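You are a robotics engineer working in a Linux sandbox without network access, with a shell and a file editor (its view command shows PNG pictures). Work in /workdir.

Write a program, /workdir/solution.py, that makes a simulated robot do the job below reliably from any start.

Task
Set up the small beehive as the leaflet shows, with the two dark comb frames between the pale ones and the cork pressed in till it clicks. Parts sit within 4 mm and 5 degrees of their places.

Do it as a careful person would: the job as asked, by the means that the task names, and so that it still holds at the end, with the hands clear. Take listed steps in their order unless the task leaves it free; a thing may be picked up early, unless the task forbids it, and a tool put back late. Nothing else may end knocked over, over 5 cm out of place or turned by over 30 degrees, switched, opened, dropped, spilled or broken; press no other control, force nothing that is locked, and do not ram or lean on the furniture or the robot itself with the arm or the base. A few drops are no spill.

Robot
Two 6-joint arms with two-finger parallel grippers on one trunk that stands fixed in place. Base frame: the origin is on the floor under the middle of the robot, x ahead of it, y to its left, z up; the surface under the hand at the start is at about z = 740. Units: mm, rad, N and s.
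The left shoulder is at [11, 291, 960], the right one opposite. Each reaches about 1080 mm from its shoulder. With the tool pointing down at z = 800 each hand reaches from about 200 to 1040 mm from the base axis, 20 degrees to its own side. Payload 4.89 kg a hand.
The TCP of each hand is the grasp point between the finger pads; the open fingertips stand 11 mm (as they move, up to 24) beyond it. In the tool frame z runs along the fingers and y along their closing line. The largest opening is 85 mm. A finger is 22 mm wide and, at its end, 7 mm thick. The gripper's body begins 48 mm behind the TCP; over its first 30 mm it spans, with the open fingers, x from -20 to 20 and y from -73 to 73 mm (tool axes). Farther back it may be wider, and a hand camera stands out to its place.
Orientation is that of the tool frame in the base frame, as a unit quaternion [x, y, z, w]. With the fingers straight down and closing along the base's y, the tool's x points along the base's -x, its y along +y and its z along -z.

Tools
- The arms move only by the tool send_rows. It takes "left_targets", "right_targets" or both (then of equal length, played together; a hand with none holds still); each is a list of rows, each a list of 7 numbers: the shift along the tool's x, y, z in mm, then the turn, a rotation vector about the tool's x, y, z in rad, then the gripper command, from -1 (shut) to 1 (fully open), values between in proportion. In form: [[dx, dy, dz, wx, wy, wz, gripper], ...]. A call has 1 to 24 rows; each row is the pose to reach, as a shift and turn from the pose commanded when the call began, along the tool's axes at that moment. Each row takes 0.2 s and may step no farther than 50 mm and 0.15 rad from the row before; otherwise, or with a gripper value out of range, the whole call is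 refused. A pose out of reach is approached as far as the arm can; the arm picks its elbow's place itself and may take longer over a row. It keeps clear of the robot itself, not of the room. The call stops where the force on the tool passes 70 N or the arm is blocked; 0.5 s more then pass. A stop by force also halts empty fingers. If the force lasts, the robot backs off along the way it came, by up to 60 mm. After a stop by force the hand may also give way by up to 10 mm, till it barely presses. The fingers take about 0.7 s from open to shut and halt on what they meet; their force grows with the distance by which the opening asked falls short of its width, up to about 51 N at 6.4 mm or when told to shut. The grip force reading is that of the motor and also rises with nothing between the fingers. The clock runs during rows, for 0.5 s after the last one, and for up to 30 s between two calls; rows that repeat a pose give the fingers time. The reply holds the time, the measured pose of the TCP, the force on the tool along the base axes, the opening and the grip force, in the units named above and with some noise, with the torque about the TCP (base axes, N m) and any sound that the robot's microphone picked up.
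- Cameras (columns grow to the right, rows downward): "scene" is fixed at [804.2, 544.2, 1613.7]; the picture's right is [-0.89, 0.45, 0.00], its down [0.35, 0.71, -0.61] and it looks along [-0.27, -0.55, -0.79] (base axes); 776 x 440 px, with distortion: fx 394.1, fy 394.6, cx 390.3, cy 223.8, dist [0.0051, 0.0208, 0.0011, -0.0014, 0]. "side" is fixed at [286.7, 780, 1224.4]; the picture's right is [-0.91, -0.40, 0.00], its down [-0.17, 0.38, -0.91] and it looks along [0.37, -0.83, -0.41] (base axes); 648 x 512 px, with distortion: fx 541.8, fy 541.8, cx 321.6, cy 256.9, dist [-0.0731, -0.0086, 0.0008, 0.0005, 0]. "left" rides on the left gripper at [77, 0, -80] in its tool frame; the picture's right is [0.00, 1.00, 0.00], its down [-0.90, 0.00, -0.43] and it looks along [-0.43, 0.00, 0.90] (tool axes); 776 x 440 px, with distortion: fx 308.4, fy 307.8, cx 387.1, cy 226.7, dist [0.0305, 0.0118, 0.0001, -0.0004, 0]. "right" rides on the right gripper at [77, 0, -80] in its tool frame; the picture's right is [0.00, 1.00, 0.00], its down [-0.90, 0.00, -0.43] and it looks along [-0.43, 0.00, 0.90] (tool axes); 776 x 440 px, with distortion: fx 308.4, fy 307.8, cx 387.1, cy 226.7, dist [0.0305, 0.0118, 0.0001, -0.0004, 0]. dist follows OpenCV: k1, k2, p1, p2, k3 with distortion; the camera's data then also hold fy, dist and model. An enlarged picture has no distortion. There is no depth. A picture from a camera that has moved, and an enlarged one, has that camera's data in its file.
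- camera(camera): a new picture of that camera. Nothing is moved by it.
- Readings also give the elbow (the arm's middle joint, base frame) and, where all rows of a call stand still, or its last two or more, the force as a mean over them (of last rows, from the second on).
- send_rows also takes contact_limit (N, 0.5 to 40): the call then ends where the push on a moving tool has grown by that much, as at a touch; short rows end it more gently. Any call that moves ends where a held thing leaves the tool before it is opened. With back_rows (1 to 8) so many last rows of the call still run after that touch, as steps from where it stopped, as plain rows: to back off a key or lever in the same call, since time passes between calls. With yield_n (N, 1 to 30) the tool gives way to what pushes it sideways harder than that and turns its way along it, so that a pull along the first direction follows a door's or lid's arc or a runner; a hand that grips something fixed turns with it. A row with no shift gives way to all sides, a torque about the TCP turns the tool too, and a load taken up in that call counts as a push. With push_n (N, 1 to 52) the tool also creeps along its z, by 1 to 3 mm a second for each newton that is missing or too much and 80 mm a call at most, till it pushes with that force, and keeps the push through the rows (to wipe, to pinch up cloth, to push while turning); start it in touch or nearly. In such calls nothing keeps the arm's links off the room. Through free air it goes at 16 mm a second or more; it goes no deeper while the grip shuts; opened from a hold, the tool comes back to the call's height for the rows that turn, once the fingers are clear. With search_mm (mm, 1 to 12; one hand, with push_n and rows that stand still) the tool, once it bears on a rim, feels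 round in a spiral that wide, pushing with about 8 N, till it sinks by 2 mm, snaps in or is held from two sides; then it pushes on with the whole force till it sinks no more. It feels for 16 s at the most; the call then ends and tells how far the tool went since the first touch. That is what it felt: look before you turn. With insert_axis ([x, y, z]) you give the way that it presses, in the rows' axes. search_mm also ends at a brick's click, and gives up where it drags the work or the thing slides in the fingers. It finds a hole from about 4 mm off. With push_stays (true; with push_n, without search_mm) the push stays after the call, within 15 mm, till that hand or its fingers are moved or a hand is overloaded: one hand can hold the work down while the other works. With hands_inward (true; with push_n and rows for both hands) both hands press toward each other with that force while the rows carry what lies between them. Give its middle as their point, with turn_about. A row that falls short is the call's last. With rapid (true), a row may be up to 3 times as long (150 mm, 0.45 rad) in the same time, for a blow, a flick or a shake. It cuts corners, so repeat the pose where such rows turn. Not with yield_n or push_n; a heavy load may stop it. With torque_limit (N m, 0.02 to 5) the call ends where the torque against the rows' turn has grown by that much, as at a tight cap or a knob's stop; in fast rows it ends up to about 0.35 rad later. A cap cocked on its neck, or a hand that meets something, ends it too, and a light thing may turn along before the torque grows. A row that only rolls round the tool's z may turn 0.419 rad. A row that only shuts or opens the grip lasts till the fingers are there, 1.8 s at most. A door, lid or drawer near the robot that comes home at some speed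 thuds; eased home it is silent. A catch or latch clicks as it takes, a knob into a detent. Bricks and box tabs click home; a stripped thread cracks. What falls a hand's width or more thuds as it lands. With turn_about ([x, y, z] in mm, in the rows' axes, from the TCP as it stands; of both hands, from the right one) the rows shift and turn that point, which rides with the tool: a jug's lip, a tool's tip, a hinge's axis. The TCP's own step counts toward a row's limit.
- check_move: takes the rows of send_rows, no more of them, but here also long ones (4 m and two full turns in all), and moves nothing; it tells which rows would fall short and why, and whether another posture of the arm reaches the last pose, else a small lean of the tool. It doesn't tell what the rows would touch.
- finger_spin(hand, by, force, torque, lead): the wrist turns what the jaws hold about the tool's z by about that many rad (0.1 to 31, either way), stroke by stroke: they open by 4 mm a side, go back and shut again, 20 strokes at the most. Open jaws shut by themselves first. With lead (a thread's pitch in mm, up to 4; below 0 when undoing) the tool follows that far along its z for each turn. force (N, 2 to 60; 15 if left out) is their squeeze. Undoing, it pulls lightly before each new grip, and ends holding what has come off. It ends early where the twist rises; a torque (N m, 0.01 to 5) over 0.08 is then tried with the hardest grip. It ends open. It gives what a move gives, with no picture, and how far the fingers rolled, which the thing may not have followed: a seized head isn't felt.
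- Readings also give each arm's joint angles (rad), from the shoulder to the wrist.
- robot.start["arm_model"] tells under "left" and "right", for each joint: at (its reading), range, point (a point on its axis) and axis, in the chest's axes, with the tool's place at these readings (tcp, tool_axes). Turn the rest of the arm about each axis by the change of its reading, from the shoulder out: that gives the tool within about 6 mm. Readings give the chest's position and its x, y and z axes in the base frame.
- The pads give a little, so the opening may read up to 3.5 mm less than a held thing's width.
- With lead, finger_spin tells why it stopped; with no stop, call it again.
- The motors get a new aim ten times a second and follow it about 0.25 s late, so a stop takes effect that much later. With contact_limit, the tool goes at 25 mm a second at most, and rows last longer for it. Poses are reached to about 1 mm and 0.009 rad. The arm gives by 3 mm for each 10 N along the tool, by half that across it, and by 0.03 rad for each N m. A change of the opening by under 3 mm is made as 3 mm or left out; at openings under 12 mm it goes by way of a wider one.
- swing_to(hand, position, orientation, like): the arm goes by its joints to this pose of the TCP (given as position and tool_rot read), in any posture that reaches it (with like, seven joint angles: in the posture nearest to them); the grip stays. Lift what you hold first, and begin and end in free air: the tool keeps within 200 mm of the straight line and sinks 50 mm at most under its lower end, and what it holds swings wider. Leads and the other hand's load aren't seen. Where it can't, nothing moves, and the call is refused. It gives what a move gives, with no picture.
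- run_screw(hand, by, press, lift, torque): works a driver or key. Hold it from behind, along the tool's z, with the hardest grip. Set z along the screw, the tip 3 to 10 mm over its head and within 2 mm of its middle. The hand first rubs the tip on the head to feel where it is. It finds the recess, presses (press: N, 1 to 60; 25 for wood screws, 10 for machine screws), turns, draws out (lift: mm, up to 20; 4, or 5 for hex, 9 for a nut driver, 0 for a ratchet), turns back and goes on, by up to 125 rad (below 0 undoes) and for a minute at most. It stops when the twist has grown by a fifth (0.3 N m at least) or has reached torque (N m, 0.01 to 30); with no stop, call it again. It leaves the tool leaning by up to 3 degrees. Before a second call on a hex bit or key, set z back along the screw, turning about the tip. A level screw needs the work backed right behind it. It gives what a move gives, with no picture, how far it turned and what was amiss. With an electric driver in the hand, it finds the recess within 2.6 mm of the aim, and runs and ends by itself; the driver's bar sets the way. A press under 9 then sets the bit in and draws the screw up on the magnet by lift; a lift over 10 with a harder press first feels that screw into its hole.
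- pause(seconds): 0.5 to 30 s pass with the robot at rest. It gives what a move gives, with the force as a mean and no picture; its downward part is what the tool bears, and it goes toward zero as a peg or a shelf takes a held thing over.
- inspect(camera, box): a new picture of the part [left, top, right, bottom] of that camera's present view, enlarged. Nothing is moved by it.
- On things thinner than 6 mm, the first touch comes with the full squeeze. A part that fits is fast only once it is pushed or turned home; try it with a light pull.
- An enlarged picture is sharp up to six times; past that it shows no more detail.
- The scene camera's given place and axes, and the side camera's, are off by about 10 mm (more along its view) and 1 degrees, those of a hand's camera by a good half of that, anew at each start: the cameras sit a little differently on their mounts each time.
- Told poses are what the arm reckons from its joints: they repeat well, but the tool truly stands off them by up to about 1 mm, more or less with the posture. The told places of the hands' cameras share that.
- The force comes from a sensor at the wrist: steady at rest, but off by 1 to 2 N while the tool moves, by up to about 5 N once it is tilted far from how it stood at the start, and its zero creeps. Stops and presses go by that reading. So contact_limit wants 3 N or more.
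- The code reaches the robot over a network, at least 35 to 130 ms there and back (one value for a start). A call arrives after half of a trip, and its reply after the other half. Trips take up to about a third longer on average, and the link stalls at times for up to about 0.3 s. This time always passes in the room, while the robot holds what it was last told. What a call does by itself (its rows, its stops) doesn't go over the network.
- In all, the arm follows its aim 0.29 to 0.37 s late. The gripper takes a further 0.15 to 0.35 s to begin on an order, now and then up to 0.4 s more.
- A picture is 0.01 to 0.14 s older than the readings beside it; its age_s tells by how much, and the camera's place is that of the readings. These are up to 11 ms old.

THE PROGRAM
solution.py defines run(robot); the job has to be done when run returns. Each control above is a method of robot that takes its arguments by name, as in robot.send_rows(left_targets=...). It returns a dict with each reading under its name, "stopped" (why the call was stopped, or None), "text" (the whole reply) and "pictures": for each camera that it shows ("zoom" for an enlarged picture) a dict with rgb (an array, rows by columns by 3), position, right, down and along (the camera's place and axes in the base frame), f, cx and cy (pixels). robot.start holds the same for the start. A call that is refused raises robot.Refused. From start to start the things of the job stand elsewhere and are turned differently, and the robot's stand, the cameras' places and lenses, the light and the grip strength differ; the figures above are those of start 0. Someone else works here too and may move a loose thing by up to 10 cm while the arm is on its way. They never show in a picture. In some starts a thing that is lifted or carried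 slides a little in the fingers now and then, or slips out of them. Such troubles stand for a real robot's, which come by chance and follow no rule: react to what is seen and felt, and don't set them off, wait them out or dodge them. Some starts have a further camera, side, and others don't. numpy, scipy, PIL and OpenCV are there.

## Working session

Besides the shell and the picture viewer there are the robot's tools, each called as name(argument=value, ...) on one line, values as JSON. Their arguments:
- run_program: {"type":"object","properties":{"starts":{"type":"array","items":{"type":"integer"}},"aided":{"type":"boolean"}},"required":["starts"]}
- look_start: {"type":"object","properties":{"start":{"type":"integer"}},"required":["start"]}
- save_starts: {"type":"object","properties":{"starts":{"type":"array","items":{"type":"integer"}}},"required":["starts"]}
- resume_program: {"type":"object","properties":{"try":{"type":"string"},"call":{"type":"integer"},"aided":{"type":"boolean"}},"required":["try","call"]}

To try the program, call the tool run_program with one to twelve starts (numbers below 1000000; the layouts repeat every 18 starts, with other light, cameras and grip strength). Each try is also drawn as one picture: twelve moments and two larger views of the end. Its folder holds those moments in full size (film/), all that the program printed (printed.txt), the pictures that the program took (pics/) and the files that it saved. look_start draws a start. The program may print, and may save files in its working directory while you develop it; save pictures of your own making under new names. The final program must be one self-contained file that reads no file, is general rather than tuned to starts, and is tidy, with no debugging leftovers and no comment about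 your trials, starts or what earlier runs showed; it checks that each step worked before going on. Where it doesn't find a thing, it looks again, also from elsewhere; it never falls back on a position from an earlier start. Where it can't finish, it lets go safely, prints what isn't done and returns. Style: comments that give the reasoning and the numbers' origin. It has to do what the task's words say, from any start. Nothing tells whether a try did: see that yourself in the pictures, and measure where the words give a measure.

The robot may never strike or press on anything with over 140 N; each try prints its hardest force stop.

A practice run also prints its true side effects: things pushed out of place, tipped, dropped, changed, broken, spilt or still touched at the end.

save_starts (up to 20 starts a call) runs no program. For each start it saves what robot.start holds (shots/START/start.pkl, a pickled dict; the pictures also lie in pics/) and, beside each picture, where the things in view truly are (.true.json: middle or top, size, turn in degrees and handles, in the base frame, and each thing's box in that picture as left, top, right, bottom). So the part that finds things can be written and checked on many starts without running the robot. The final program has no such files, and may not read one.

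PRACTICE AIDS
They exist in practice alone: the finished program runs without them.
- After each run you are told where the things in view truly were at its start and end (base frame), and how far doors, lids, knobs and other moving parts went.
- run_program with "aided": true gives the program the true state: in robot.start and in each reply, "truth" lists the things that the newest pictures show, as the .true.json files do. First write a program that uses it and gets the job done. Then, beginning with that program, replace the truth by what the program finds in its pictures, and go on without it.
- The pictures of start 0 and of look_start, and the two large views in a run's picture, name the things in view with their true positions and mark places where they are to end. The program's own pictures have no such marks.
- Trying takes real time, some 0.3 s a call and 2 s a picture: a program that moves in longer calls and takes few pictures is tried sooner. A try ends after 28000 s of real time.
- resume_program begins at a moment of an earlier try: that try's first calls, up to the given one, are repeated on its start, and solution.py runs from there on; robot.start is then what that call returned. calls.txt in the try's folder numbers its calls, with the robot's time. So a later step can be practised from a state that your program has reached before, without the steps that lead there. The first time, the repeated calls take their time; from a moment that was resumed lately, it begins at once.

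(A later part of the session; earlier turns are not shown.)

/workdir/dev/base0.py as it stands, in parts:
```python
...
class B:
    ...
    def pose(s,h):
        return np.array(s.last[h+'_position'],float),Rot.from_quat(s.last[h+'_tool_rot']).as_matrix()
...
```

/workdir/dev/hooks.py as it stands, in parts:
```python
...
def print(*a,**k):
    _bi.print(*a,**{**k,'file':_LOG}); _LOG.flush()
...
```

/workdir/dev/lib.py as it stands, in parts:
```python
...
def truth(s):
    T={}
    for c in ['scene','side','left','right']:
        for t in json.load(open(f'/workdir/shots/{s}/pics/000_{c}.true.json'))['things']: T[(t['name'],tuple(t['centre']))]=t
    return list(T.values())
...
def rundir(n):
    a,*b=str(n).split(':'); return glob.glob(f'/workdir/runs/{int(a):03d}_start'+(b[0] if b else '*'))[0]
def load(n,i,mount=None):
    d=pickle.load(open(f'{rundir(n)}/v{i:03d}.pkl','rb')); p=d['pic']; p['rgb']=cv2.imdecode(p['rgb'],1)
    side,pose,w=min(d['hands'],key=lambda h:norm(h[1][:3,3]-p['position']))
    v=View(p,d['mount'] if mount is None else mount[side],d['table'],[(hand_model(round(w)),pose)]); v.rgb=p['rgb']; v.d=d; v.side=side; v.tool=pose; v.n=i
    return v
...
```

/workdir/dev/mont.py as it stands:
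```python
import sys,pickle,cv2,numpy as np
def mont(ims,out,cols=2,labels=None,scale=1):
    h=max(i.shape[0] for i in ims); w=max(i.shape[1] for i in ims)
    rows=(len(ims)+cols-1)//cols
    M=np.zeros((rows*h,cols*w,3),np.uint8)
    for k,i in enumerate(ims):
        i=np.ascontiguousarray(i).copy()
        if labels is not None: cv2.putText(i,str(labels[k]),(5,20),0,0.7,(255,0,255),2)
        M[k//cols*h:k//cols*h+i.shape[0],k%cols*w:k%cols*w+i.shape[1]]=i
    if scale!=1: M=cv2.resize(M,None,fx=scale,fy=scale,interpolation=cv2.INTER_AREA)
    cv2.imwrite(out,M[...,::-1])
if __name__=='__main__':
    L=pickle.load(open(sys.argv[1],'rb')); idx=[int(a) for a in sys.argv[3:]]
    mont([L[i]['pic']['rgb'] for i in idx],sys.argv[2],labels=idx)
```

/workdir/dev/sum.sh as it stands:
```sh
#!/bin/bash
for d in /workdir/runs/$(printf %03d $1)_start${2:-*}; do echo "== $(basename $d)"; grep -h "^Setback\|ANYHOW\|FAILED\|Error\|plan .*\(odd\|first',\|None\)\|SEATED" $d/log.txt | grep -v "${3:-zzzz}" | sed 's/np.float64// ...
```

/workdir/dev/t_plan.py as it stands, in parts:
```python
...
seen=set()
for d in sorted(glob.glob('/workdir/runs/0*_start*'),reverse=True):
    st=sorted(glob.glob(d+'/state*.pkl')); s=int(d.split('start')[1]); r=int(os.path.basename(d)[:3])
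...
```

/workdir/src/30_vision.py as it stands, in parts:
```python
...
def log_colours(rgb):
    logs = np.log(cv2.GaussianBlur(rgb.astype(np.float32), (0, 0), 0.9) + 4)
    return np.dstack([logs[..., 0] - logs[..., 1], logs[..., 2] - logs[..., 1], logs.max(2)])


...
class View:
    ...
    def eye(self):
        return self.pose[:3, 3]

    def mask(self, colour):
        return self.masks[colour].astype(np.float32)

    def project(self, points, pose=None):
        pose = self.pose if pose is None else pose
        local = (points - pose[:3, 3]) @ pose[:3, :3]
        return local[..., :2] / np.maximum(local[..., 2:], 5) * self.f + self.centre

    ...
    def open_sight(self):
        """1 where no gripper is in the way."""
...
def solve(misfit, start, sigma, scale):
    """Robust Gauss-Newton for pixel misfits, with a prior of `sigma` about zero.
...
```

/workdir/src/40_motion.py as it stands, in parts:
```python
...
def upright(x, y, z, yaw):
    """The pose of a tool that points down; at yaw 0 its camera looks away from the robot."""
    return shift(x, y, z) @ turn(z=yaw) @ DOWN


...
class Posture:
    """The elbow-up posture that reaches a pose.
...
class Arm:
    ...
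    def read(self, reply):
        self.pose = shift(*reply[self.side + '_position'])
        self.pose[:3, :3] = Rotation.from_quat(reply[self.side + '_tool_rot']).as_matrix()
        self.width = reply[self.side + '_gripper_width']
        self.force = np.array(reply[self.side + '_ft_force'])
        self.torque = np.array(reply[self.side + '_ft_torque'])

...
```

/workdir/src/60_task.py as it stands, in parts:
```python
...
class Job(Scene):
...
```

View /workdir/pics/a.png

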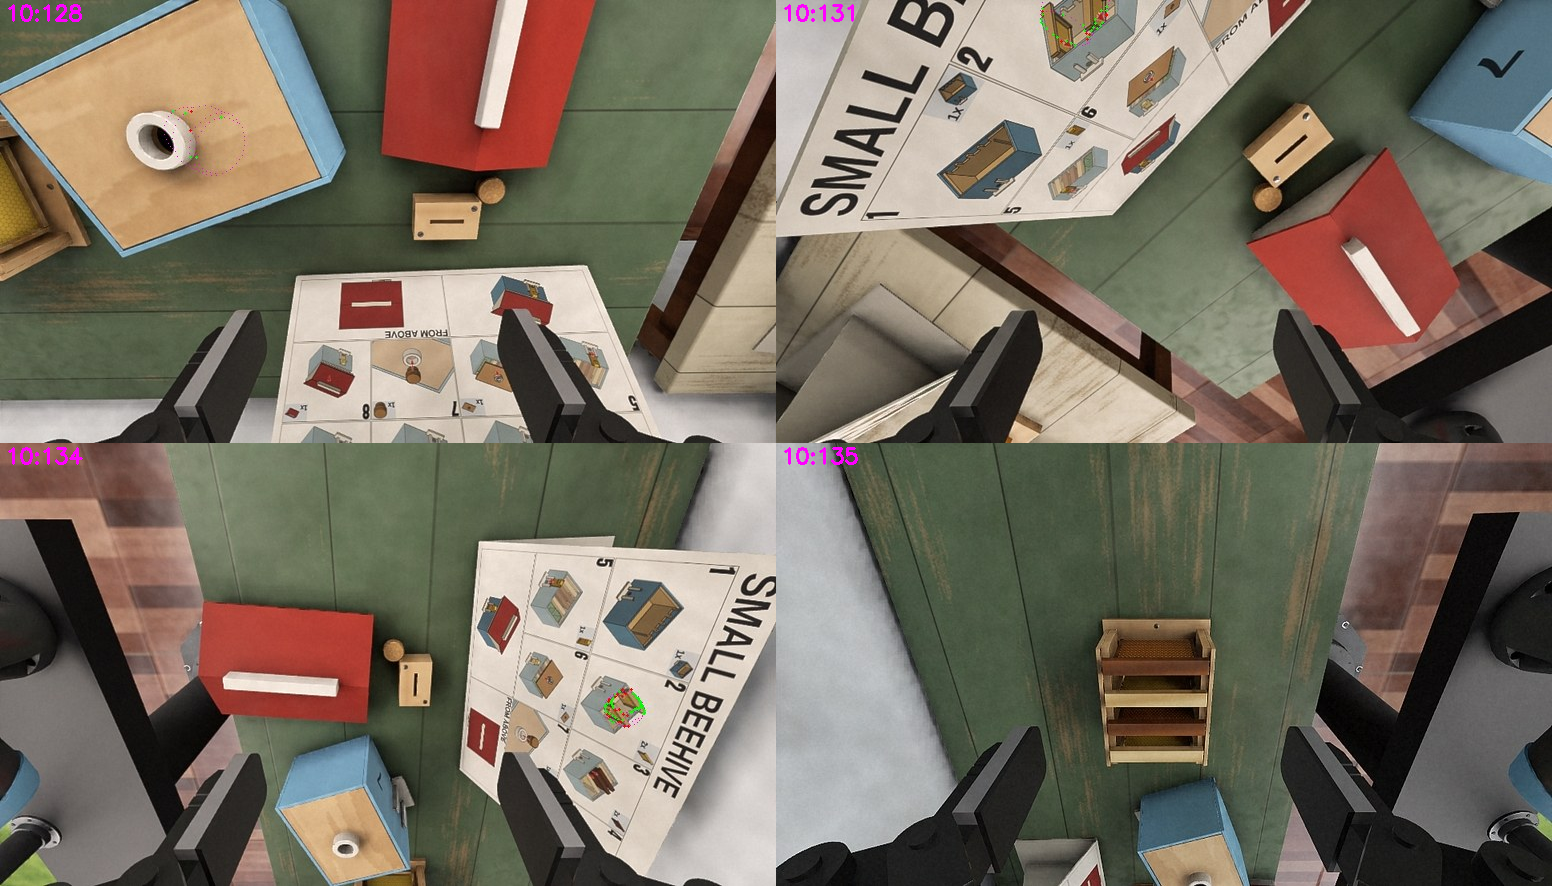

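```bash
cd /workdir && ls shots shots/10 shots/10/pics; python3 - <<'EOF'
import pickle,cv2,numpy as np,sys
sys.path.insert(0,'dev')
from mont import mont
ims=[];lab=[]
for s in (10,0,2,5):
    st=pickle.load(open(f'shots/{s}/start.pkl','rb'))
    for c in ('scene','side'):
        if c in st['pictures']:
            p=st['pictures'][c]; ims.append(cv2.resize(p['rgb'],(776,440))); lab.append(f'{s} {c}'); print(s,c,p['position'])
mont(ims[:6],'pics/a.png',labels=lab[:6])
EOF
```

```text
shots:
0
1
10
11
12
13
14
15
16
17
2
3
4
5
6
7
8
9

shots/10:
pics
start.pkl

shots/10/pics:
000_left.json
000_left.png
000_left.true.json
000_right.json
000_right.png
000_right.true.json
000_scene.json
000_scene.png
000_scene.true.json
000_side.json
000_side.png
000_side.true.json
10 scene [ 894.2 -605.9 1521.8]
10 side [-176.  -906.8 1402.6]
0 scene [ 804.2  544.2 1613.7]
0 side [ 286.7  780.  1224.4]
2 scene [ 957.8  551.2 1662.1]
2 side [ 261.1 -696.1 1220.4]
5 scene [ 926.4 -630.5 1536.7]
5 side [ 272.6 -839.  1274.3]
```

View /workdir/pics/a.png

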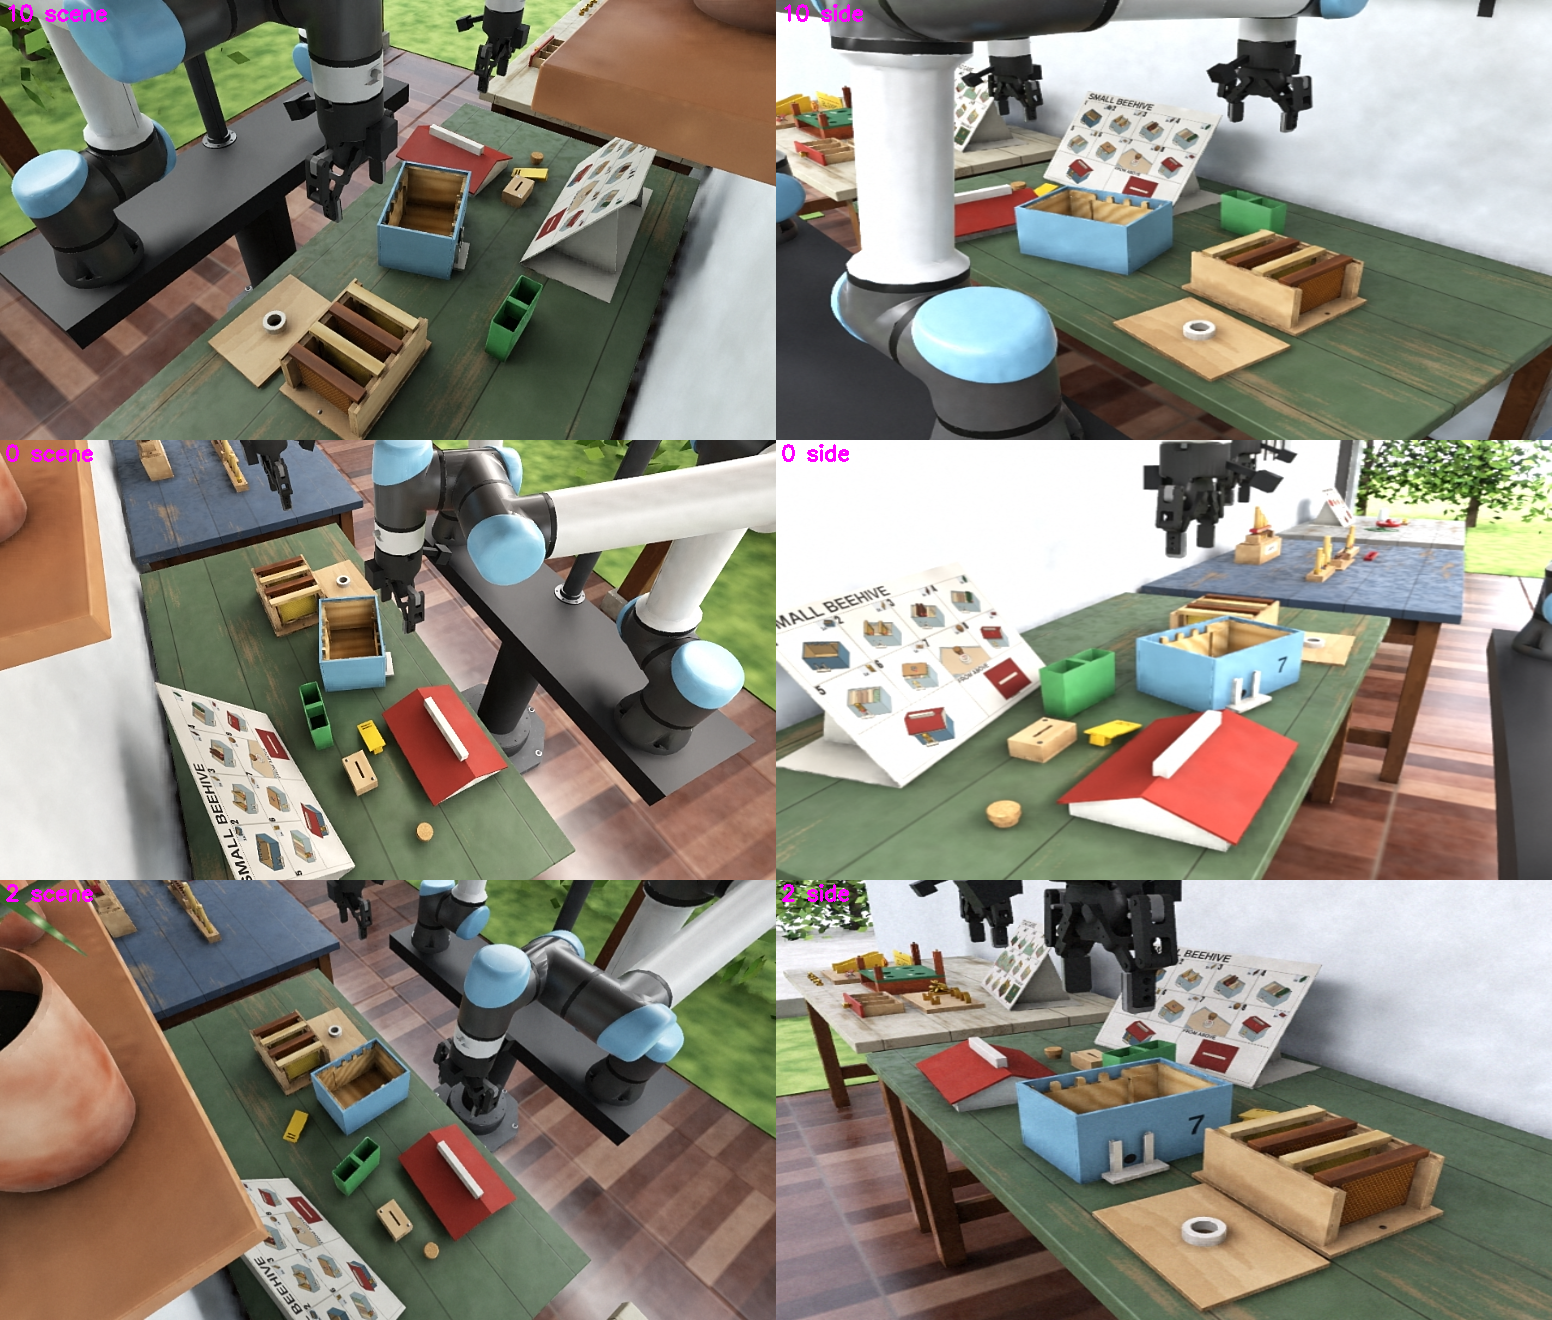

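```bash
cd /workdir && cat > dev/_x.py <<'EOF'
exec(open('/workdir/dev/lib.py').read())
def off(s): return np.r_[max((t['centre'] for t in truth(s) if 'frame' in t['name']),key=lambda c:c[1])[:2],0]
def ray(s,u):
    p=pickle.load(open(f'/workdir/shots/{s}/start.pkl','rb'))['pictures']['scene']
    K=np.array([[p['f'],0,p['cx']],[0,p['fy'],p['cy']],[0,0,1]]); x,y=cv2.undistortPoints(np.float64([[u]]),K,np.array(p['dist']))[0,0]
    d=x*np.array(p['right'])+y*np.array(p['down'])+p['along']; return np.array(p['position'])-off(s),d/norm(d)
def tri(rs):
    A=sum(np.eye(3)-np.outer(d,d) for o,d in rs); b=sum((np.eye(3)-np.outer(d,d))@o for o,d in rs); x=np.linalg.solve(A,b)
    return x,[round(norm(np.cross(x-o,d)),1) for o,d in rs]
print([ (s,tuple(off(s)[:2])) for s in range(18)])
print('top',tri([ray(0,(88,169)),ray(2,(250,352))]),'bottom',tri([ray(0,(110,197)),ray(2,(267,358))]))
o,d=ray(10,(535,107)); 
for z in (1380,1400,1420,1440): print(z,o+d*(z-o[2])/d[2])
for r,s in ((34,10),(34,7),(34,11),(34,16),(33,108),(33,109),(33,110),(33,111),(28,104),(28,105),(28,106),(28,107)):
    S=pickle.load(open(sorted(glob.glob(rundir(f'{r}:{s}')+'/state*'))[0],'rb')); c=S['table']-off(s%18); print(s,c.min(0)[:2].round(),c.max(0)[:2].round())
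J=Job(FakeRobot); print(Posture(J.arms[0],upright(790.6,233.4,1125,0)).wrist-off(10), Posture(J.arms[0],upright(789.4,254.9,1128,0)).wrist-off(10))
EOF
python3 dev/_x.py | sed 's/np.float64//g'
```

```text
[(0, ((660.0), (-315.0))), (1, ((660.0), (-265.0))), (2, ((760.0), (-165.0))), (3, ((610.0), (-215.0))), (4, ((760.0), (-215.0))), (5, ((660.0), (-265.0))), (6, ((660.0), (-215.0))), (7, ((610.0), (-215.0))), (8, ((710.0), (-215.0))), (9, ((560.0), (-315.0))), (10, ((610.0), (-215.0))), (11, ((610.0), (-315.0))), (12, ((660.0), (-265.0))), (13, ((710.0), (-265.0))), (14, ((710.0), (-215.0))), (15, ((610.0), (-215.0))), (16, ((710.0), (-265.0))), (17, ((610.0), (-265.0)))]
top (array([ 229.74,  626.  , 1445.87]), [(1.4), (1.4)]) bottom (array([ 228.26,  626.77, 1422.54]), [(0.6), (0.6)])
1380 [ 217.79 -144.83 1380.  ]
1400 [ 227.16 -179.54 1400.  ]
1420 [ 236.52 -214.24 1420.  ]
1440 [ 245.89 -248.95 1440.  ]
10 [-289. -421.] [402. 857.]
7 [-285. -425.] [404. 842.]
11 [-288. -429.] [406. 860.]
16 [-290. -434.] [403. 860.]
108 [-288. -428.] [405. 858.]
109 [-290. -420.] [401. 859.]
110 [-292. -430.] [390. 851.]
111 [-289. -429.] [403. 847.]
104 [-286. -427.] [406. 857.]
105 [-284. -428.] [406. 852.]
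106 [-290. -429.] [408. 861.]
107 [-288. -424.] [402. 861.]
[[ 180.6   448.4  1367.  ]
 [  80.86  455.55 1367.  ]
 [  90.43  589.21 1367.  ]] [[ 179.4   469.9  1370.  ]
 [  79.49  474.16 1370.  ]
 [  85.19  608.03 1370.  ]]
```

```bash
cd /workdir && grep -n -B7 "fell short" runs/034_start7/log.txt | cut -c1-260 | head -18; echo; grep -n -B12 "no clear way" runs/034_start11/log.txt | cut -c1-200 | head -34; ls runs/034_start11/state* runs/034_start7/state* runs/034_start16/state* | xargs -n1 basename | tr '\n' ' '
```

```text
109-   ANYHOW [17, 18, 19] q0.97 c0.93 a1.0 [342. -72. 761.] tilt 89 ('syrup feeder', array([-0.4, -1.3,  0.2]), 89)
110-[51 t155] fetch feeder
111-   plan feeder ('left', 'odd', '(6.1,0.0,104.0 h0.0 t-172.6,-0.0)', 12, 30, np.float64(0.55), 'lean', 56, 'room', 40)
112-[51 t155] close_in left feeder 
113-[51 t155] approach left feeder 
114-[51 t155] go left (209.2,-131.5,829.8 h25.9 t142.4,67.7) 
115-     v20 FEEDER q0.97 n222 c0.97 moved 0.7mm 0.3deg (387.6,-51.2,760.0 h53.5 t55.9,-70.0)
116:Setback: the left arm fell short.
--
129-   ANYHOW [24, 25, 26] q0.95 c0.92 a1.3 [342. -72. 761.] tilt 89 ('syrup feeder', array([-0.3, -1.3,  0.1]), 89)
130-[73 t222] fetch feeder
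131-   plan feeder ('left', 'odd', '(-6.1,0.0,104.0 h180.0 t-172.6,0.0)', 12, 30, np.float64(0.55), 'lean', 56, 'room', 40)
132-[73 t222] close_in left feeder 
133-[73 t222] approach left feeder 
134-[73 t222] go left (209.0,-130.8,829.7 h25.7 t142.5,67.3) 
135-     v27 FEEDER q0.98 n225 c0.98 moved 0.9mm 0.3deg (387.9,-51.1,760.1 h-125.1 t56.6,-69.5)
136:Setback: the left arm fell short.
--

403-     v94 GATE q0.83 n60 c0.34 moved 0.7mm 0.8deg (824.0,-121.8,820.8 h60.3 t-44.4,-78.3)
404-     v94 GATE q0.83 n60 c0.34 moved 0.7mm 0.8deg (824.0,-121.8,820.8 h60.3 t-44.4,-78.3)
405-     v94 GATE q0.47 n50 c0.29 moved 12.1mm 2.8deg (810.6,-114.0,823.5 h60.7 t-44.6,-81.6)
406-     v94 GATE q0.47 n19 c0.12 moved 7.0mm 4.0deg (831.6,-126.6,817.8 h60.3 t-42.5,-75.2)
407-     v94 GATE q0.31 n31 c0.18 moved 34.7mm 23.1deg (811.5,-115.7,849.2 h60.3 t-55.5,-98.9)
408-     v94 GATE q0.51 n21 c0.13 moved 9.3mm 4.0deg (831.4,-127.1,817.7 h60.0 t-42.9,-75.0)
409-     v94 GATE q0.32 n43 c0.25 moved 23.6mm 5.9deg (791.5,-101.8,817.2 h62.1 t-38.4,-75.9)
410-     v94 GATE q0.03 n1 c0.01 moved 2.5mm 0.7deg (838.1,-130.8,832.2 h59.9 t-45.0,-79.1)
411-     grasp [-57.99   0.79  75.86] axis tilt [49.4  -0.43] width 22.1  vs seat [367.53 190.7   68.92] [-72.37 -63.8   63.43]
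412-[270 t863] put_in left
413-[270 t863] bring left
414-[270 t863] go left (390.3,-211.9,917.4 h66.9 t-60.5,-143.6)
415:Setback: no clear way for the left arm.
416-[270 t863] recover gate
417-[272 t868] put_back left
418-[272 t868] go left (677.1,-30.4,782.9 h-102.7 t-44.6,10.7)
419:Setback: no clear way for the left arm.
state024.pkl state033.pkl state137.pkl state162.pkl state200.pkl state216.pkl state235.pkl state244.pkl state260.pkl state270.pkl state279.pkl state288.pkl state305.pkl state315.pkl state325.pkl state335.pkl state352.pkl state375.pkl state401.pkl state412.pkl state443.pkl state454.pkl state473.pkl state482.pkl state499.pkl state508.pkl state024.pkl state034.pkl state052.pkl state062.pkl state076.pkl state094.pkl state105.pkl state123.pkl state151.pkl state190.pkl state199.pkl state239.pkl state249.pkl state258.pkl state281.pkl state290.pkl state301.pkl state325.pkl state334.pkl state352.pkl state361.pkl state379.pkl state388.pkl state025.pkl state034.pkl state051.pkl state073.pkl state095.pkl state104.pkl state113.pkl state131.pkl state141.pkl state153.pkl state166.pkl state175.pkl state191.pkl state200.pkl state216.pkl state226.pkl state243.pkl state252.pkl state270.pkl state279.pkl state295.pkl state304.pkl 
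```

```bash
cd /workdir && awk '/TEST DROP gate/{f=1} /gate catches 41/{print; exit} f' runs/034_start16/log.txt | grep -vE "^\[.*\] go |GATE q0.[0-6]" | cut -c1-175 | head -90
```

```text
Setback: TEST DROP gate at [835. -56. 895.].
[106 t324] recover gate
[109 t330] find_again gate
[116 t347] locate_anyhow gate  
   ANYHOW [34, 35, 36] q0.96 c0.96 a0.5 [ 823. -100.  752.] tilt 91 ('entrance gate', array([-0. , -0.4,  0.6]), 90)
   ANYHOW [37, 38, 39] q0.90 c0.88 a0.2 [ 823. -100.  752.] tilt 90 ('entrance gate', array([-0.4,  0.5,  0.9]), 90)
[123 t372] fetch gate
   plan gate None
[123 t372] haul gate
   plan gate None
[123 t372] make_room gate
   plan gate None
[123 t372] restage gate
   plan gate None
   plan gate None
   plan gate ('right', 'odd', '(-2.4,-33.8,86.5 h-90.0 t6.0,149.8)', 22, 40, np.float64(0.4), 'lean', 31, 'room', np.float64(7.1))
[123 t372] shift_part gate right  (839.3,-58.7,740.8 h157.9 t83.5,-34.6)
[123 t372] close_in right gate 
[123 t372] approach right gate 
     v40 GATE q0.99 n158 c0.99 moved 1.0mm 0.1deg (864.2,-116.4,741.6 h67.8 t-34.6,-83.4)
     v41 GATE q0.99 n155 c0.99 moved 0.9mm 0.1deg (864.0,-116.5,740.7 h67.9 t-34.4,-83.4)
     #130 right {'contact_limit': 6} rows 8 asked [-0.21  0.   28.13] at [791.8, -86.9, 776.4] F [0.3, -0.9, -0.5] T [0.13, 0.05, 0.01] w 40.0   
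   taken, width 22.0
     v42 GATE q0.93 n97 c0.62 moved 0.9mm 0.4deg (863.8,-116.5,790.1 h67.8 t-34.2,-83.1)
     grasp [77.63 -0.14 37.17] axis tilt [-57.29  -0.02] width 22.0
[133 t406] put_back right
     #138 right {'contact_limit': 5} rows 22 asked [-0.98 -0.74 53.92] at [808.7, -130.6, 777.1] F [0.8, -0.2, 2.0] T [0.03, 0.11, 0.0] w 22.0 STOP stopped in row 22 (right ha
   plan gate ('right', 'odd', '(-2.4,-33.8,86.5 h-90.0 t6.0,149.8)', 22, 40, np.float64(0.4), 'lean', 31, 'room', np.float64(7.3))
[142 t434] close_in right gate 
[142 t434] approach right gate 
     v43 GATE q0.93 n161 c0.93 moved 1.1mm 0.3deg (837.8,-59.1,741.2 h158.1 t83.7,-34.2)
     v44 GATE q0.88 n144 c0.88 moved 0.7mm 0.2deg (838.3,-58.9,740.9 h158.0 t83.5,-34.3)
     v44 GATE q0.88 n145 c0.88 moved 0.7mm 0.2deg (838.3,-58.8,740.9 h158.0 t83.5,-34.2)
     v44 GATE q0.88 n145 c0.88 moved 0.6mm 0.2deg (838.3,-58.8,740.9 h158.1 t83.5,-34.2)
     v44 GATE q0.89 n146 c0.89 moved 0.6mm 0.2deg (838.3,-58.8,740.9 h158.1 t83.5,-34.2)
     #148 right {'contact_limit': 6} rows 8 asked [ 0.07  0.13 28.07] at [807.4, -140.5, 774.2] F [1.5, -2.6, 1.0] T [0.24, 0.19, 0.14] w 40.9   
   taken, width 22.9
     v45 GATE q0.94 n100 c0.67 moved 3.5mm 2.2deg (834.7,-57.2,805.4 h159.9 t85.2,-30.6)
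     grasp [59.26  4.57 73.27] axis tilt [-49.92  -2.17] width 22.9
[151 t448] put_in right
[151 t448] bring right
     v46 GATE q0.87 n94 c0.63 moved 0.7mm 0.8deg (517.8,-50.4,828.8 h-88.9 t-0.1,1.1)
     v46 GATE q0.86 n93 c0.62 moved 0.7mm 1.0deg (517.8,-50.4,828.8 h-89.0 t-0.0,1.2)
     v46 GATE q0.85 n91 c0.61 moved 0.7mm 0.9deg (517.9,-50.4,828.8 h-89.0 t-0.0,1.2)
     v46 GATE q0.85 n91 c0.61 moved 0.7mm 0.9deg (517.9,-50.4,828.8 h-89.0 t-0.0,1.2)
     grasp [58.9   4.18 73.67] axis tilt [-50.32  -2.06] width 22.9  vs seat [ -0.02 -19.41  76.63] [-0.85 -0.13  0.  ]
     v46 BOX q0.95 n151 c0.60 moved 1.1mm 0.4deg (617.6,-92.1,739.2 h-88.9 t-0.3,0.2)
[156 t460] lower right 62.0 0
[156 t460] line_up right 62.0 [0 0]
     v47 GATE q0.85 n92 c0.61 moved 0.3mm 0.2deg (537.2,-50.2,812.8 h-89.0 t-0.1,0.2)
     v47 GATE q0.84 n91 c0.61 moved 0.3mm 0.2deg (537.2,-50.2,812.8 h-89.0 t-0.1,0.2)
     v47 GATE q0.84 n91 c0.61 moved 0.3mm 0.2deg (537.2,-50.2,812.8 h-88.9 t-0.1,0.1)
     v47 GATE q0.84 n91 c0.61 moved 0.3mm 0.2deg (537.2,-50.2,812.8 h-88.9 t-0.1,0.1)
     v47 GATE q0.82 n88 c0.59 moved 6.1mm 0.3deg (537.1,-50.2,812.8 h-89.1 t-0.0,0.4)
     grasp [59.01  3.98 73.56] axis tilt [-50.28  -1.99] width 22.9  vs seat [-0.09 -0.54 61.54] [ 0.01  0.21 -0.06]
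     v47 BOX q0.88 n141 c0.56 moved 0.1mm 0.1deg (617.7,-92.2,739.2 h-89.0 t-0.4,0.1)
     #159 right {'contact_limit': 5} rows 24 asked [56.01  2.48 30.87] at [501.8, -47.7, 871.7] F [-1.3, -2.6, -5.2] T [0.16, -0.34, 0.53] w 22.9 STOP stopped in row 14 (right
[159 t467] line_up right 62.0 [0 0]
     v48 GATE q0.82 n88 c0.59 moved 0.7mm 0.5deg (537.2,-50.6,814.0 h-89.4 t-0.4,0.7)
     v48 GATE q0.82 n88 c0.59 moved 0.7mm 0.6deg (537.2,-50.6,814.0 h-89.4 t-0.4,0.8)
     v48 GATE q0.81 n87 c0.58 moved 0.7mm 0.6deg (537.2,-50.6,814.0 h-89.4 t-0.4,0.8)
     v48 GATE q0.81 n87 c0.58 moved 0.7mm 0.6deg (537.2,-50.6,814.0 h-89.4 t-0.4,0.8)
     v48 GATE q0.79 n83 c0.56 moved 6.1mm 0.9deg (537.0,-50.6,814.1 h-89.5 t-0.4,1.1)
     grasp [59.    3.77 72.93] axis tilt [-50.53  -1.94] width 22.9  vs seat [ 0.41 -0.58 62.92] [-0.59 -0.03 -0.43]
     v48 BOX q0.90 n143 c0.57 moved 0.5mm 0.2deg (618.1,-92.4,739.2 h-89.2 t-0.4,0.1)
     #162 right {'contact_limit': 5} rows 24 asked [56.02  2.57 30.85] at [501.7, -47.4, 888.9] F [-0.8, -2.5, -2.5] T [0.24, -0.39, 0.71] w 22.9 STOP stopped in row 10 (right
[162 t472] line_up right 62.0 [0 1]
     v49 GATE q0.82 n88 c0.59 moved 0.6mm 0.3deg (538.2,-51.0,813.6 h-89.7 t-0.6,0.2)
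     v49 GATE q0.82 n88 c0.59 moved 0.6mm 0.3deg (538.2,-51.0,813.6 h-89.7 t-0.6,0.2)
     v49 GATE q0.82 n88 c0.59 moved 0.6mm 0.3deg (538.2,-51.0,813.6 h-89.7 t-0.6,0.2)
     v49 GATE q0.82 n88 c0.59 moved 0.6mm 0.3deg (538.2,-51.0,813.6 h-89.7 t-0.6,0.2)
     grasp [59.31  3.33 72.69] axis tilt [-50.48  -1.7 ] width 22.9  vs seat [ 0.89 -0.22 62.6 ] [-0.12 -0.17 -0.57]
     v49 BOX q0.90 n143 c0.57 moved 0.6mm 0.4deg (618.7,-92.3,739.3 h-89.6 t-0.4,0.1)
     v50 GATE q0.84 n89 c0.60 moved 0.4mm 0.2deg (539.3,-49.8,813.5 h-90.0 t-0.3,0.2)
     v50 GATE q0.84 n89 c0.60 moved 0.4mm 0.2deg (539.3,-49.7,813.5 h-90.0 t-0.3,0.2)
     v50 GATE q0.83 n89 c0.60 moved 0.4mm 0.2deg (539.3,-49.8,813.5 h-90.0 t-0.3,0.2)
     v50 GATE q0.83 n89 c0.60 moved 0.4mm 0.2deg (539.3,-49.8,813.5 h-90.0 t-0.3,0.2)
     v50 GATE q0.84 n92 c0.61 moved 6.6mm 2.8deg (541.1,-50.0,812.9 h-90.3 t-0.6,-2.4)
     grasp [59.36  3.35 73.07] axis tilt [-50.44  -1.63] width 22.9  vs seat [ 0.35  0.11 62.42] [-0.13  0.04 -0.47]
     v50 BOX q0.89 n142 c0.56 moved 0.8mm 0.3deg (619.5,-92.2,739.2 h-89.9 t-0.4,0.1)
     v51 GATE q0.83 n90 c0.60 moved 0.6mm 0.3deg (541.1,-49.5,814.0 h-90.2 t-0.4,0.2)
     v51 GATE q0.83 n90 c0.60 moved 0.6mm 0.3deg (541.1,-49.5,814.0 h-90.2 t-0.4,0.3)
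     v51 GATE q0.83 n90 c0.60 moved 0.6mm 0.3deg (541.1,-49.5,814.0 h-90.2 t-0.4,0.3)
     v51 GATE q0.83 n90 c0.60 moved 0.6mm 0.3deg (541.1,-49.5,814.0 h-90.2 t-0.4,0.3)
     grasp [59.28  2.77 73.03] axis tilt [-50.5   -1.63] width 22.9  vs seat [ 0.59  0.9  62.96] [-0.14 -0.   -0.28]
     v51 BOX q0.92 n145 c0.58 moved 1.3mm 0.4deg (620.8,-92.4,739.4 h-90.3 t-0.4,0.1)
     #169 right {'contact_limit': 5} rows 24 asked [55.66  2.97 31.46] at [506.1, -45.3, 873.1] F [-2.3, -1.7, -3.9] T [0.22, -0.23, 0.45] w 22.3 STOP stopped in row 13 (right
[169 t482] line_up right 62.0 [ 0 -1]
     v52 GATE q0.87 n90 c0.60 moved 0.4mm 0.2deg (541.4,-49.1,814.0 h-90.4 t-0.4,-0.1)
     v52 GATE q0.86 n89 c0.60 moved 0.3mm 0.1deg (541.3,-49.1,814.0 h-90.4 t-0.4,-0.1)
```

```bash
cd /workdir && cat > dev/_x.py <<'EOF'
exec(open('/workdir/dev/lib.py').read())
rows=[]
for r in sorted(glob.glob('/workdir/runs/0*_start*')):
    key=r.split('/')[-1].replace('_start',':')
    if int(key[:3])<16: continue
    fs=sorted(glob.glob(r+'/v*.pkl')); acc=[]
    for f in fs[::3] if key!='034:10' else fs[128:140]:
        d=pickle.load(open(f,'rb'))
        c=[t for t in d.get('truth',[]) if t['name']=='cork']
        if not c or c[0]['centre'][2]>770: continue
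        v=load(key,int(f[-7:-4])); c=np.array(c[0]['centre']); u=v.project(c); z=(c-v.eye)@v.pose[:3,2]; R=int(8*v.f/z)
        if not(R>=3 and R<u[0]<776-R and R<u[1]<440-R): continue
        x,y=u.astype(int)
        if v.open_sight()[y-R:y+R,x-R:x+R].min()<1: continue
        L=(log_colours(v.rgb)-v.d['table'])[y-R:y+R,x-R:x+R].reshape(-1,3); m=np.median(L,0)
        if 0.1<m[0]<0.9 and m[1]<0.1: acc.append([*m,v.mask('wood')[y-R:y+R,x-R:x+R].mean()])
    if acc: A=np.array(acc); print(key,len(A),A.min(0),A.max(0),round(np.median(A[:,3]),2))
EOF
python3 dev/_x.py
```

```text
016:18 2 [ 0.36 -0.24  0.36  0.99] [ 0.44 -0.15  0.68  1.  ] 1.0
016:19 3 [ 0.38 -0.18  0.61  1.  ] [ 0.4  -0.17  0.72  1.  ] 1.0
016:20 5 [ 0.34 -0.25 -0.12  0.69] [ 0.46 -0.14  0.65  1.  ] 1.0
016:21 15 [ 0.3  -1.33  0.14  0.  ] [ 0.46 -0.01  0.66  1.  ] 0.97
016:22 5 [ 0.39 -0.25 -0.16  0.6 ] [ 0.48 -0.15  0.68  1.  ] 0.67
016:23 2 [ 0.34 -0.22 -0.35  0.31] [ 0.4  -0.13  0.62  1.  ] 0.65
016:24 2 [ 0.37 -0.21  0.31  0.89] [ 0.41 -0.17  0.65  1.  ] 0.94
016:25 5 [ 0.35 -0.29 -0.04  0.92] [ 0.46 -0.15  0.65  1.  ] 0.99
016:26 5 [ 0.39 -0.24 -0.05  0.94] [ 0.45 -0.17  0.56  1.  ] 1.0
016:27 2 [ 0.37 -0.17  0.58  1.  ] [ 0.38 -0.16  0.7   1.  ] 1.0
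016:28 6 [ 0.31 -0.31  0.03  0.69] [ 0.48 -0.12  0.72  1.  ] 0.84
016:29 6 [ 0.37 -0.34 -0.4   0.  ] [ 0.63 -0.14  0.78  1.  ] 0.95
018:0 4 [ 0.32 -0.27 -0.13  0.75] [ 0.43 -0.13  0.69  1.  ] 1.0
018:15 9 [ 0.15 -0.31 -0.55  0.  ] [ 0.46 -0.03  0.73  1.  ] 1.0
018:4 4 [ 0.37 -0.19  0.17  0.89] [ 0.44 -0.14  0.62  1.  ] 0.99
018:8 4 [ 0.37 -0.26 -0.01  1.  ] [ 0.45 -0.16  0.65  1.  ] 1.0
019:13 11 [ 0.15 -0.17 -0.24  0.39] [0.42 0.   0.72 1.  ] 1.0
019:15 11 [ 0.15 -0.26 -0.56  0.  ] [ 0.44 -0.02  0.78  1.  ] 1.0
019:3 7 [ 0.28 -0.22  0.45  0.95] [0.46 0.01 0.84 1.  ] 1.0
019:9 89 [ 0.35 -0.25  0.07  0.86] [ 0.46 -0.16  0.74  1.  ] 1.0
020:31 9 [ 0.3  -0.22  0.19  0.73] [ 0.49 -0.01  0.79  1.  ] 1.0
020:33 11 [ 0.35 -0.28  0.01  0.83] [ 0.44 -0.16  0.8   1.  ] 1.0
020:34 7 [ 0.38 -0.28 -0.    0.73] [ 0.46 -0.17  0.64  1.  ] 1.0
020:35 5 [ 0.34 -0.27 -0.19  0.58] [ 0.45 -0.14  0.65  1.  ] 1.0
022:1 12 [ 0.36 -0.25  0.12  0.97] [ 0.46 -0.15  0.71  1.  ] 1.0
022:15 15 [ 0.16 -0.29 -0.54  0.  ] [ 0.44 -0.04  0.78  1.  ] 1.0
022:5 4 [ 0.33 -0.23  0.26  0.94] [ 0.44 -0.11  0.78  1.  ] 0.99
023:0 1 [ 0.44 -0.3  -0.51  0.2 ] [ 0.44 -0.3  -0.51  0.2 ] 0.2
026:102 15 [ 0.37 -0.23  0.31  1.  ] [ 0.44 -0.17  0.63  1.  ] 1.0
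027:102 8 [ 0.37 -0.24 -0.11  0.89] [ 0.46 -0.17  0.56  1.  ] 1.0
029:2 3 [ 0.27 -0.16 -0.5   0.08] [ 0.38 -0.15  0.66  1.  ] 1.0
029:3 15 [ 0.28 -0.21 -0.01  0.72] [0.46 0.02 0.85 1.  ] 1.0
029:4 11 [ 0.37 -0.27 -0.24  0.51] [ 0.5  -0.13  0.64  1.  ] 0.73
029:6 2 [ 0.35 -0.27 -0.32  0.36] [ 0.46 -0.14  0.72  0.99] 0.68
030:2 1 [ 0.37 -0.16  0.64  1.  ] [ 0.37 -0.16  0.64  1.  ] 1.0
031:2 1 [ 0.41 -0.19  0.56  1.  ] [ 0.41 -0.19  0.56  1.  ] 1.0
032:2 1 [ 0.48 -0.28 -0.46  0.2 ] [ 0.48 -0.28 -0.46  0.2 ] 0.2
034:10 10 [ 0.4  -0.2   0.28  0.75] [ 0.45 -0.16  0.64  1.  ] 0.95
034:11 26 [ 0.37 -0.23  0.26  0.95] [ 0.45 -0.15  0.82  1.  ] 1.0
034:16 12 [ 0.37 -0.27 -0.1   0.72] [ 0.47 -0.15  0.67  1.  ] 1.0
034:7 8 [ 0.37 -0.29 -0.2   0.69] [ 0.46 -0.17  0.62  1.  ] 1.0
```

```bash
cd /workdir && ls && ls dev src && wc -l src/* && cat dev/build.sh && cat src/00_head.py src/10_geometry.py
```

```text
dev
pics
runs
shots
solution.py
src
start0
dev:
35_hunt_old.txt
_e.py
_res.py
_w.py
_x.py
ba.py
base0.py
build.sh
cases.pkl
col.py
drops.py
drops0.py
ed.py
elbow.py
fits.pkl
holds.pkl
holds.py
hooks.py
inhand.py
judge.py
lib.py
lib0.py
log.sh
meas1.py
meas2.py
meas3.py
mk_cases.py
mont.py
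resume.sh
slides.py
src_bak21
src_bak25
src_bak32
sum.sh
survey.py
t1.py
t10.py
t11.py
t2.py
t3.py
t4.py
t5.py
t6.py
t7.py
t8.py
t9.py
t_fall.py
t_haul.py
t_held.py
t_held2.py
t_hunt.py
t_neg.py
t_plan.py
t_search.py
touch.py
vm.py
x8.pkl
x_cloud.py
x_dims.py
x_f.py
x_hand.py
x_own.py

src:
00_head.py
10_geometry.py
20_models.py
30_vision.py
35_hunt.py
40_motion.py
50_scene.py
55_parts.py
60_task.py
    22 src/00_head.py
   139 src/10_geometry.py
   146 src/20_models.py
   316 src/30_vision.py
   249 src/35_hunt.py
   201 src/40_motion.py
   296 src/50_scene.py
   161 src/55_parts.py
   695 src/60_task.py
  2225 total
#!/bin/bash
# usage: build.sh [final | extra.py ...]
cd /workdir
if [ "$1" = final ]; then cat src/*.py > solution.py; else cat src/*.py dev/hooks.py "$@" > solution.py; fi
python3 -c "import ast;ast.parse(open('solution.py').read())"; wc -l solution.py
"""Set up the small beehive as its leaflet shows.

The order is the leaflet's: the pale frames into the outer notches, the dark ones between them,
the feeder into its bay, the gate down its guides, the crown board, the cork, the roof.

The parts fit with about 1 mm of play, while the hand cameras are told only to about 6 mm. So
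each hand first calibrates its camera on the hive box. From then on every place comes from
fitting a model of the part to the edges in a fresh picture: before each grasp, in the fingers,
before each placing, and once more after letting go.
"""

from contextlib import contextmanager
from copy import copy
from functools import lru_cache
from itertools import chain, islice, permutations, product

import cv2
import numpy as np
from numpy.linalg import inv, norm
from scipy.spatial import ConvexHull, KDTree
from scipy.spatial.transform import Rotation

# ---------------------------------------------------------------------------
# Geometry. A pose is a 4 x 4 matrix; lengths are in mm, angles in rad.
# ---------------------------------------------------------------------------

DEG = np.pi / 180
UP = np.array([0.0, 0.0, 1.0])


def shift(x=0.0, y=0.0, z=0.0):
    pose = np.eye(4)
    pose[:3, 3] = x, y, z
    return pose


def turn(x=0.0, y=0.0, z=0.0):
    """The pose that turns by this rotation vector."""
    pose = np.eye(4)
    pose[:3, :3] = cv2.Rodrigues(np.array([x, y, z], float))[0]
    return pose


def rotvec(pose):
    return Rotation.from_matrix(pose[:3, :3]).as_rotvec()


def place(pose, points):
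    return np.asarray(points, float) @ pose[:3, :3].T + pose[:3, 3]


def heading(pose):
    return np.arctan2(pose[1, 0], pose[0, 0])


def gap(a, b):
    """How far two poses lie apart: (mm, rad)."""
    between = inv(a) @ b
    return norm(between[:3, 3]), norm(rotvec(between))


class Solid:
    """A convex piece of one colour. Its edges are used for fitting only if it is `traced`."""

    def __init__(self, corners, colour=None, traced=True):
        self.corners = np.array(corners, float)
        self.colour, self.traced = colour, traced and colour is not None
        hull = ConvexHull(self.corners)
        self.planes = np.unique(hull.equations.round(5), axis=0)
        self.edges = []
        for i, others in enumerate(hull.neighbors):
            for j in others[others > i]:
                normals = hull.equations[[i, j], :3]
                if normals[0] @ normals[1] < 0.9999:
                    ends = np.intersect1d(hull.simplices[i], hull.simplices[j])
                    self.edges.append((*self.corners[ends], *normals))

    def distance(self, points):
        """Signed distance: exact before a face, a little short before an edge."""
        return (points @ self.planes[:, :3].T + self.planes[:, 3]).max(-1)

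    def hides(self, points, eye):
        """Which of the points lie behind this piece for the eye."""
        outside = points @ self.planes[:, :3].T + self.planes[:, 3] + 0.05
        rate = (eye - points) @ self.planes[:, :3].T
        crossing = -outside / np.where(abs(rate) < 1e-9, 1e-9, rate)
        enter = np.where(rate < 0, crossing, 0).max(1).clip(0)
        leave = np.where(rate >= 0, crossing, 1).min(1).clip(None, 1)
        return enter < leave


def block(xs, ys, zs, colour=None, traced=True):
    """A cuboid; a single number stands for that half size about zero."""
    spans = [(-s, s) if np.isscalar(s) else s for s in (xs, ys, zs)]
    return Solid(list(product(*spans)), colour, traced)


def rounded(xs, ys, zs, radius, colour):
    """A cuboid with rounded edges."""
    ball = np.array([d / norm(d) for d in np.array(list(product((-1, 0, 1), repeat=3))) if d.any()])
    core = np.array(list(product(*[(low + radius, high - radius) for low, high in (xs, ys, zs)])))
    return Solid((core[:, None] + radius * ball).reshape(-1, 3), colour)


def lathed(profile, colour=None, traced=True):
    """A round piece about the z axis, through these (radius, z)."""
    angles = np.arange(32) * np.pi / 16
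    return Solid([(r * np.cos(a), r * np.sin(a), z) for a in angles for r, z in profile],
                 colour, traced)


def drum(radius, zs, colour=None, traced=True):
    return lathed([(radius, z) for z in zs], colour, traced)


class Model:
    """A rigid thing made of convex pieces, with points spread along its edges.

    A short edge gets up to `least` points, so that a bar's ends count beside its long sides.
    `decals` are thin pieces that stand for holes and openings when the thing is drawn.
    """

    def __init__(self, solids, spacing, decals=(), least=1):
        self.solids, self.decals = solids, list(decals)
        self.corners = np.vstack([s.corners for s in solids])
        self.low, self.high = self.corners.min(0), self.corners.max(0)
        self.middle = (self.low + self.high) / 2
        self.radius = norm(self.corners - self.middle, axis=1).max()
        rows, colours = [], []
        for solid in solids + self.decals:
            for a, b, n1, n2 in solid.edges if solid.traced else ():
                count = max(int(norm(b - a) / spacing), min(least, int(norm(b - a) / 1.2) + 1))
                for t in (np.arange(count) + 0.5) / count:
                    rows.append((a + t * (b - a), (b - a) / norm(b - a), n1, n2))
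                    colours.append(solid.colour)
        rows = np.array(rows).reshape(-1, 4, 3)
        # Where another piece carries on flush with a face, there is no edge to be seen.
        points, n1, n2 = rows[:, 0], rows[:, 2], rows[:, 3]
        real = ((self.distance(points + 0.3 * n1 - 0.1 * n2) > 0)
                & (self.distance(points + 0.3 * n2 - 0.1 * n1) > 0))
        self.points, self.tangents, self.n1, self.n2 = rows[real].transpose(1, 0, 2)
        self.colours = np.array(colours)[real]

    def distance(self, points):
        return np.min([s.distance(points) for s in self.solids], axis=0)

    def hides(self, points, eye):
        return np.any([s.hides(points, eye) for s in self.solids], axis=0)

    def visible(self, eye):
        """(edge points in sight, which of them lie on the outline of their piece)."""
        sight = (eye - self.points) / norm(eye - self.points, axis=1, keepdims=True)
        facing1, facing2 = (self.n1 * sight).sum(1), (self.n2 * sight).sum(1)
        outline = (facing1 > 0) != (facing2 > 0)
        # Beside a face seen at a grazing angle, a crease can't be told from the outline.
        crease = (np.minimum(facing1, facing2) > 0.2) & ((self.n1 * self.n2).sum(1) < 0.9)
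        index = np.flatnonzero(outline | crease)
        index = index[~self.hides(self.points[index], eye)]
        return index, outline[index]
```

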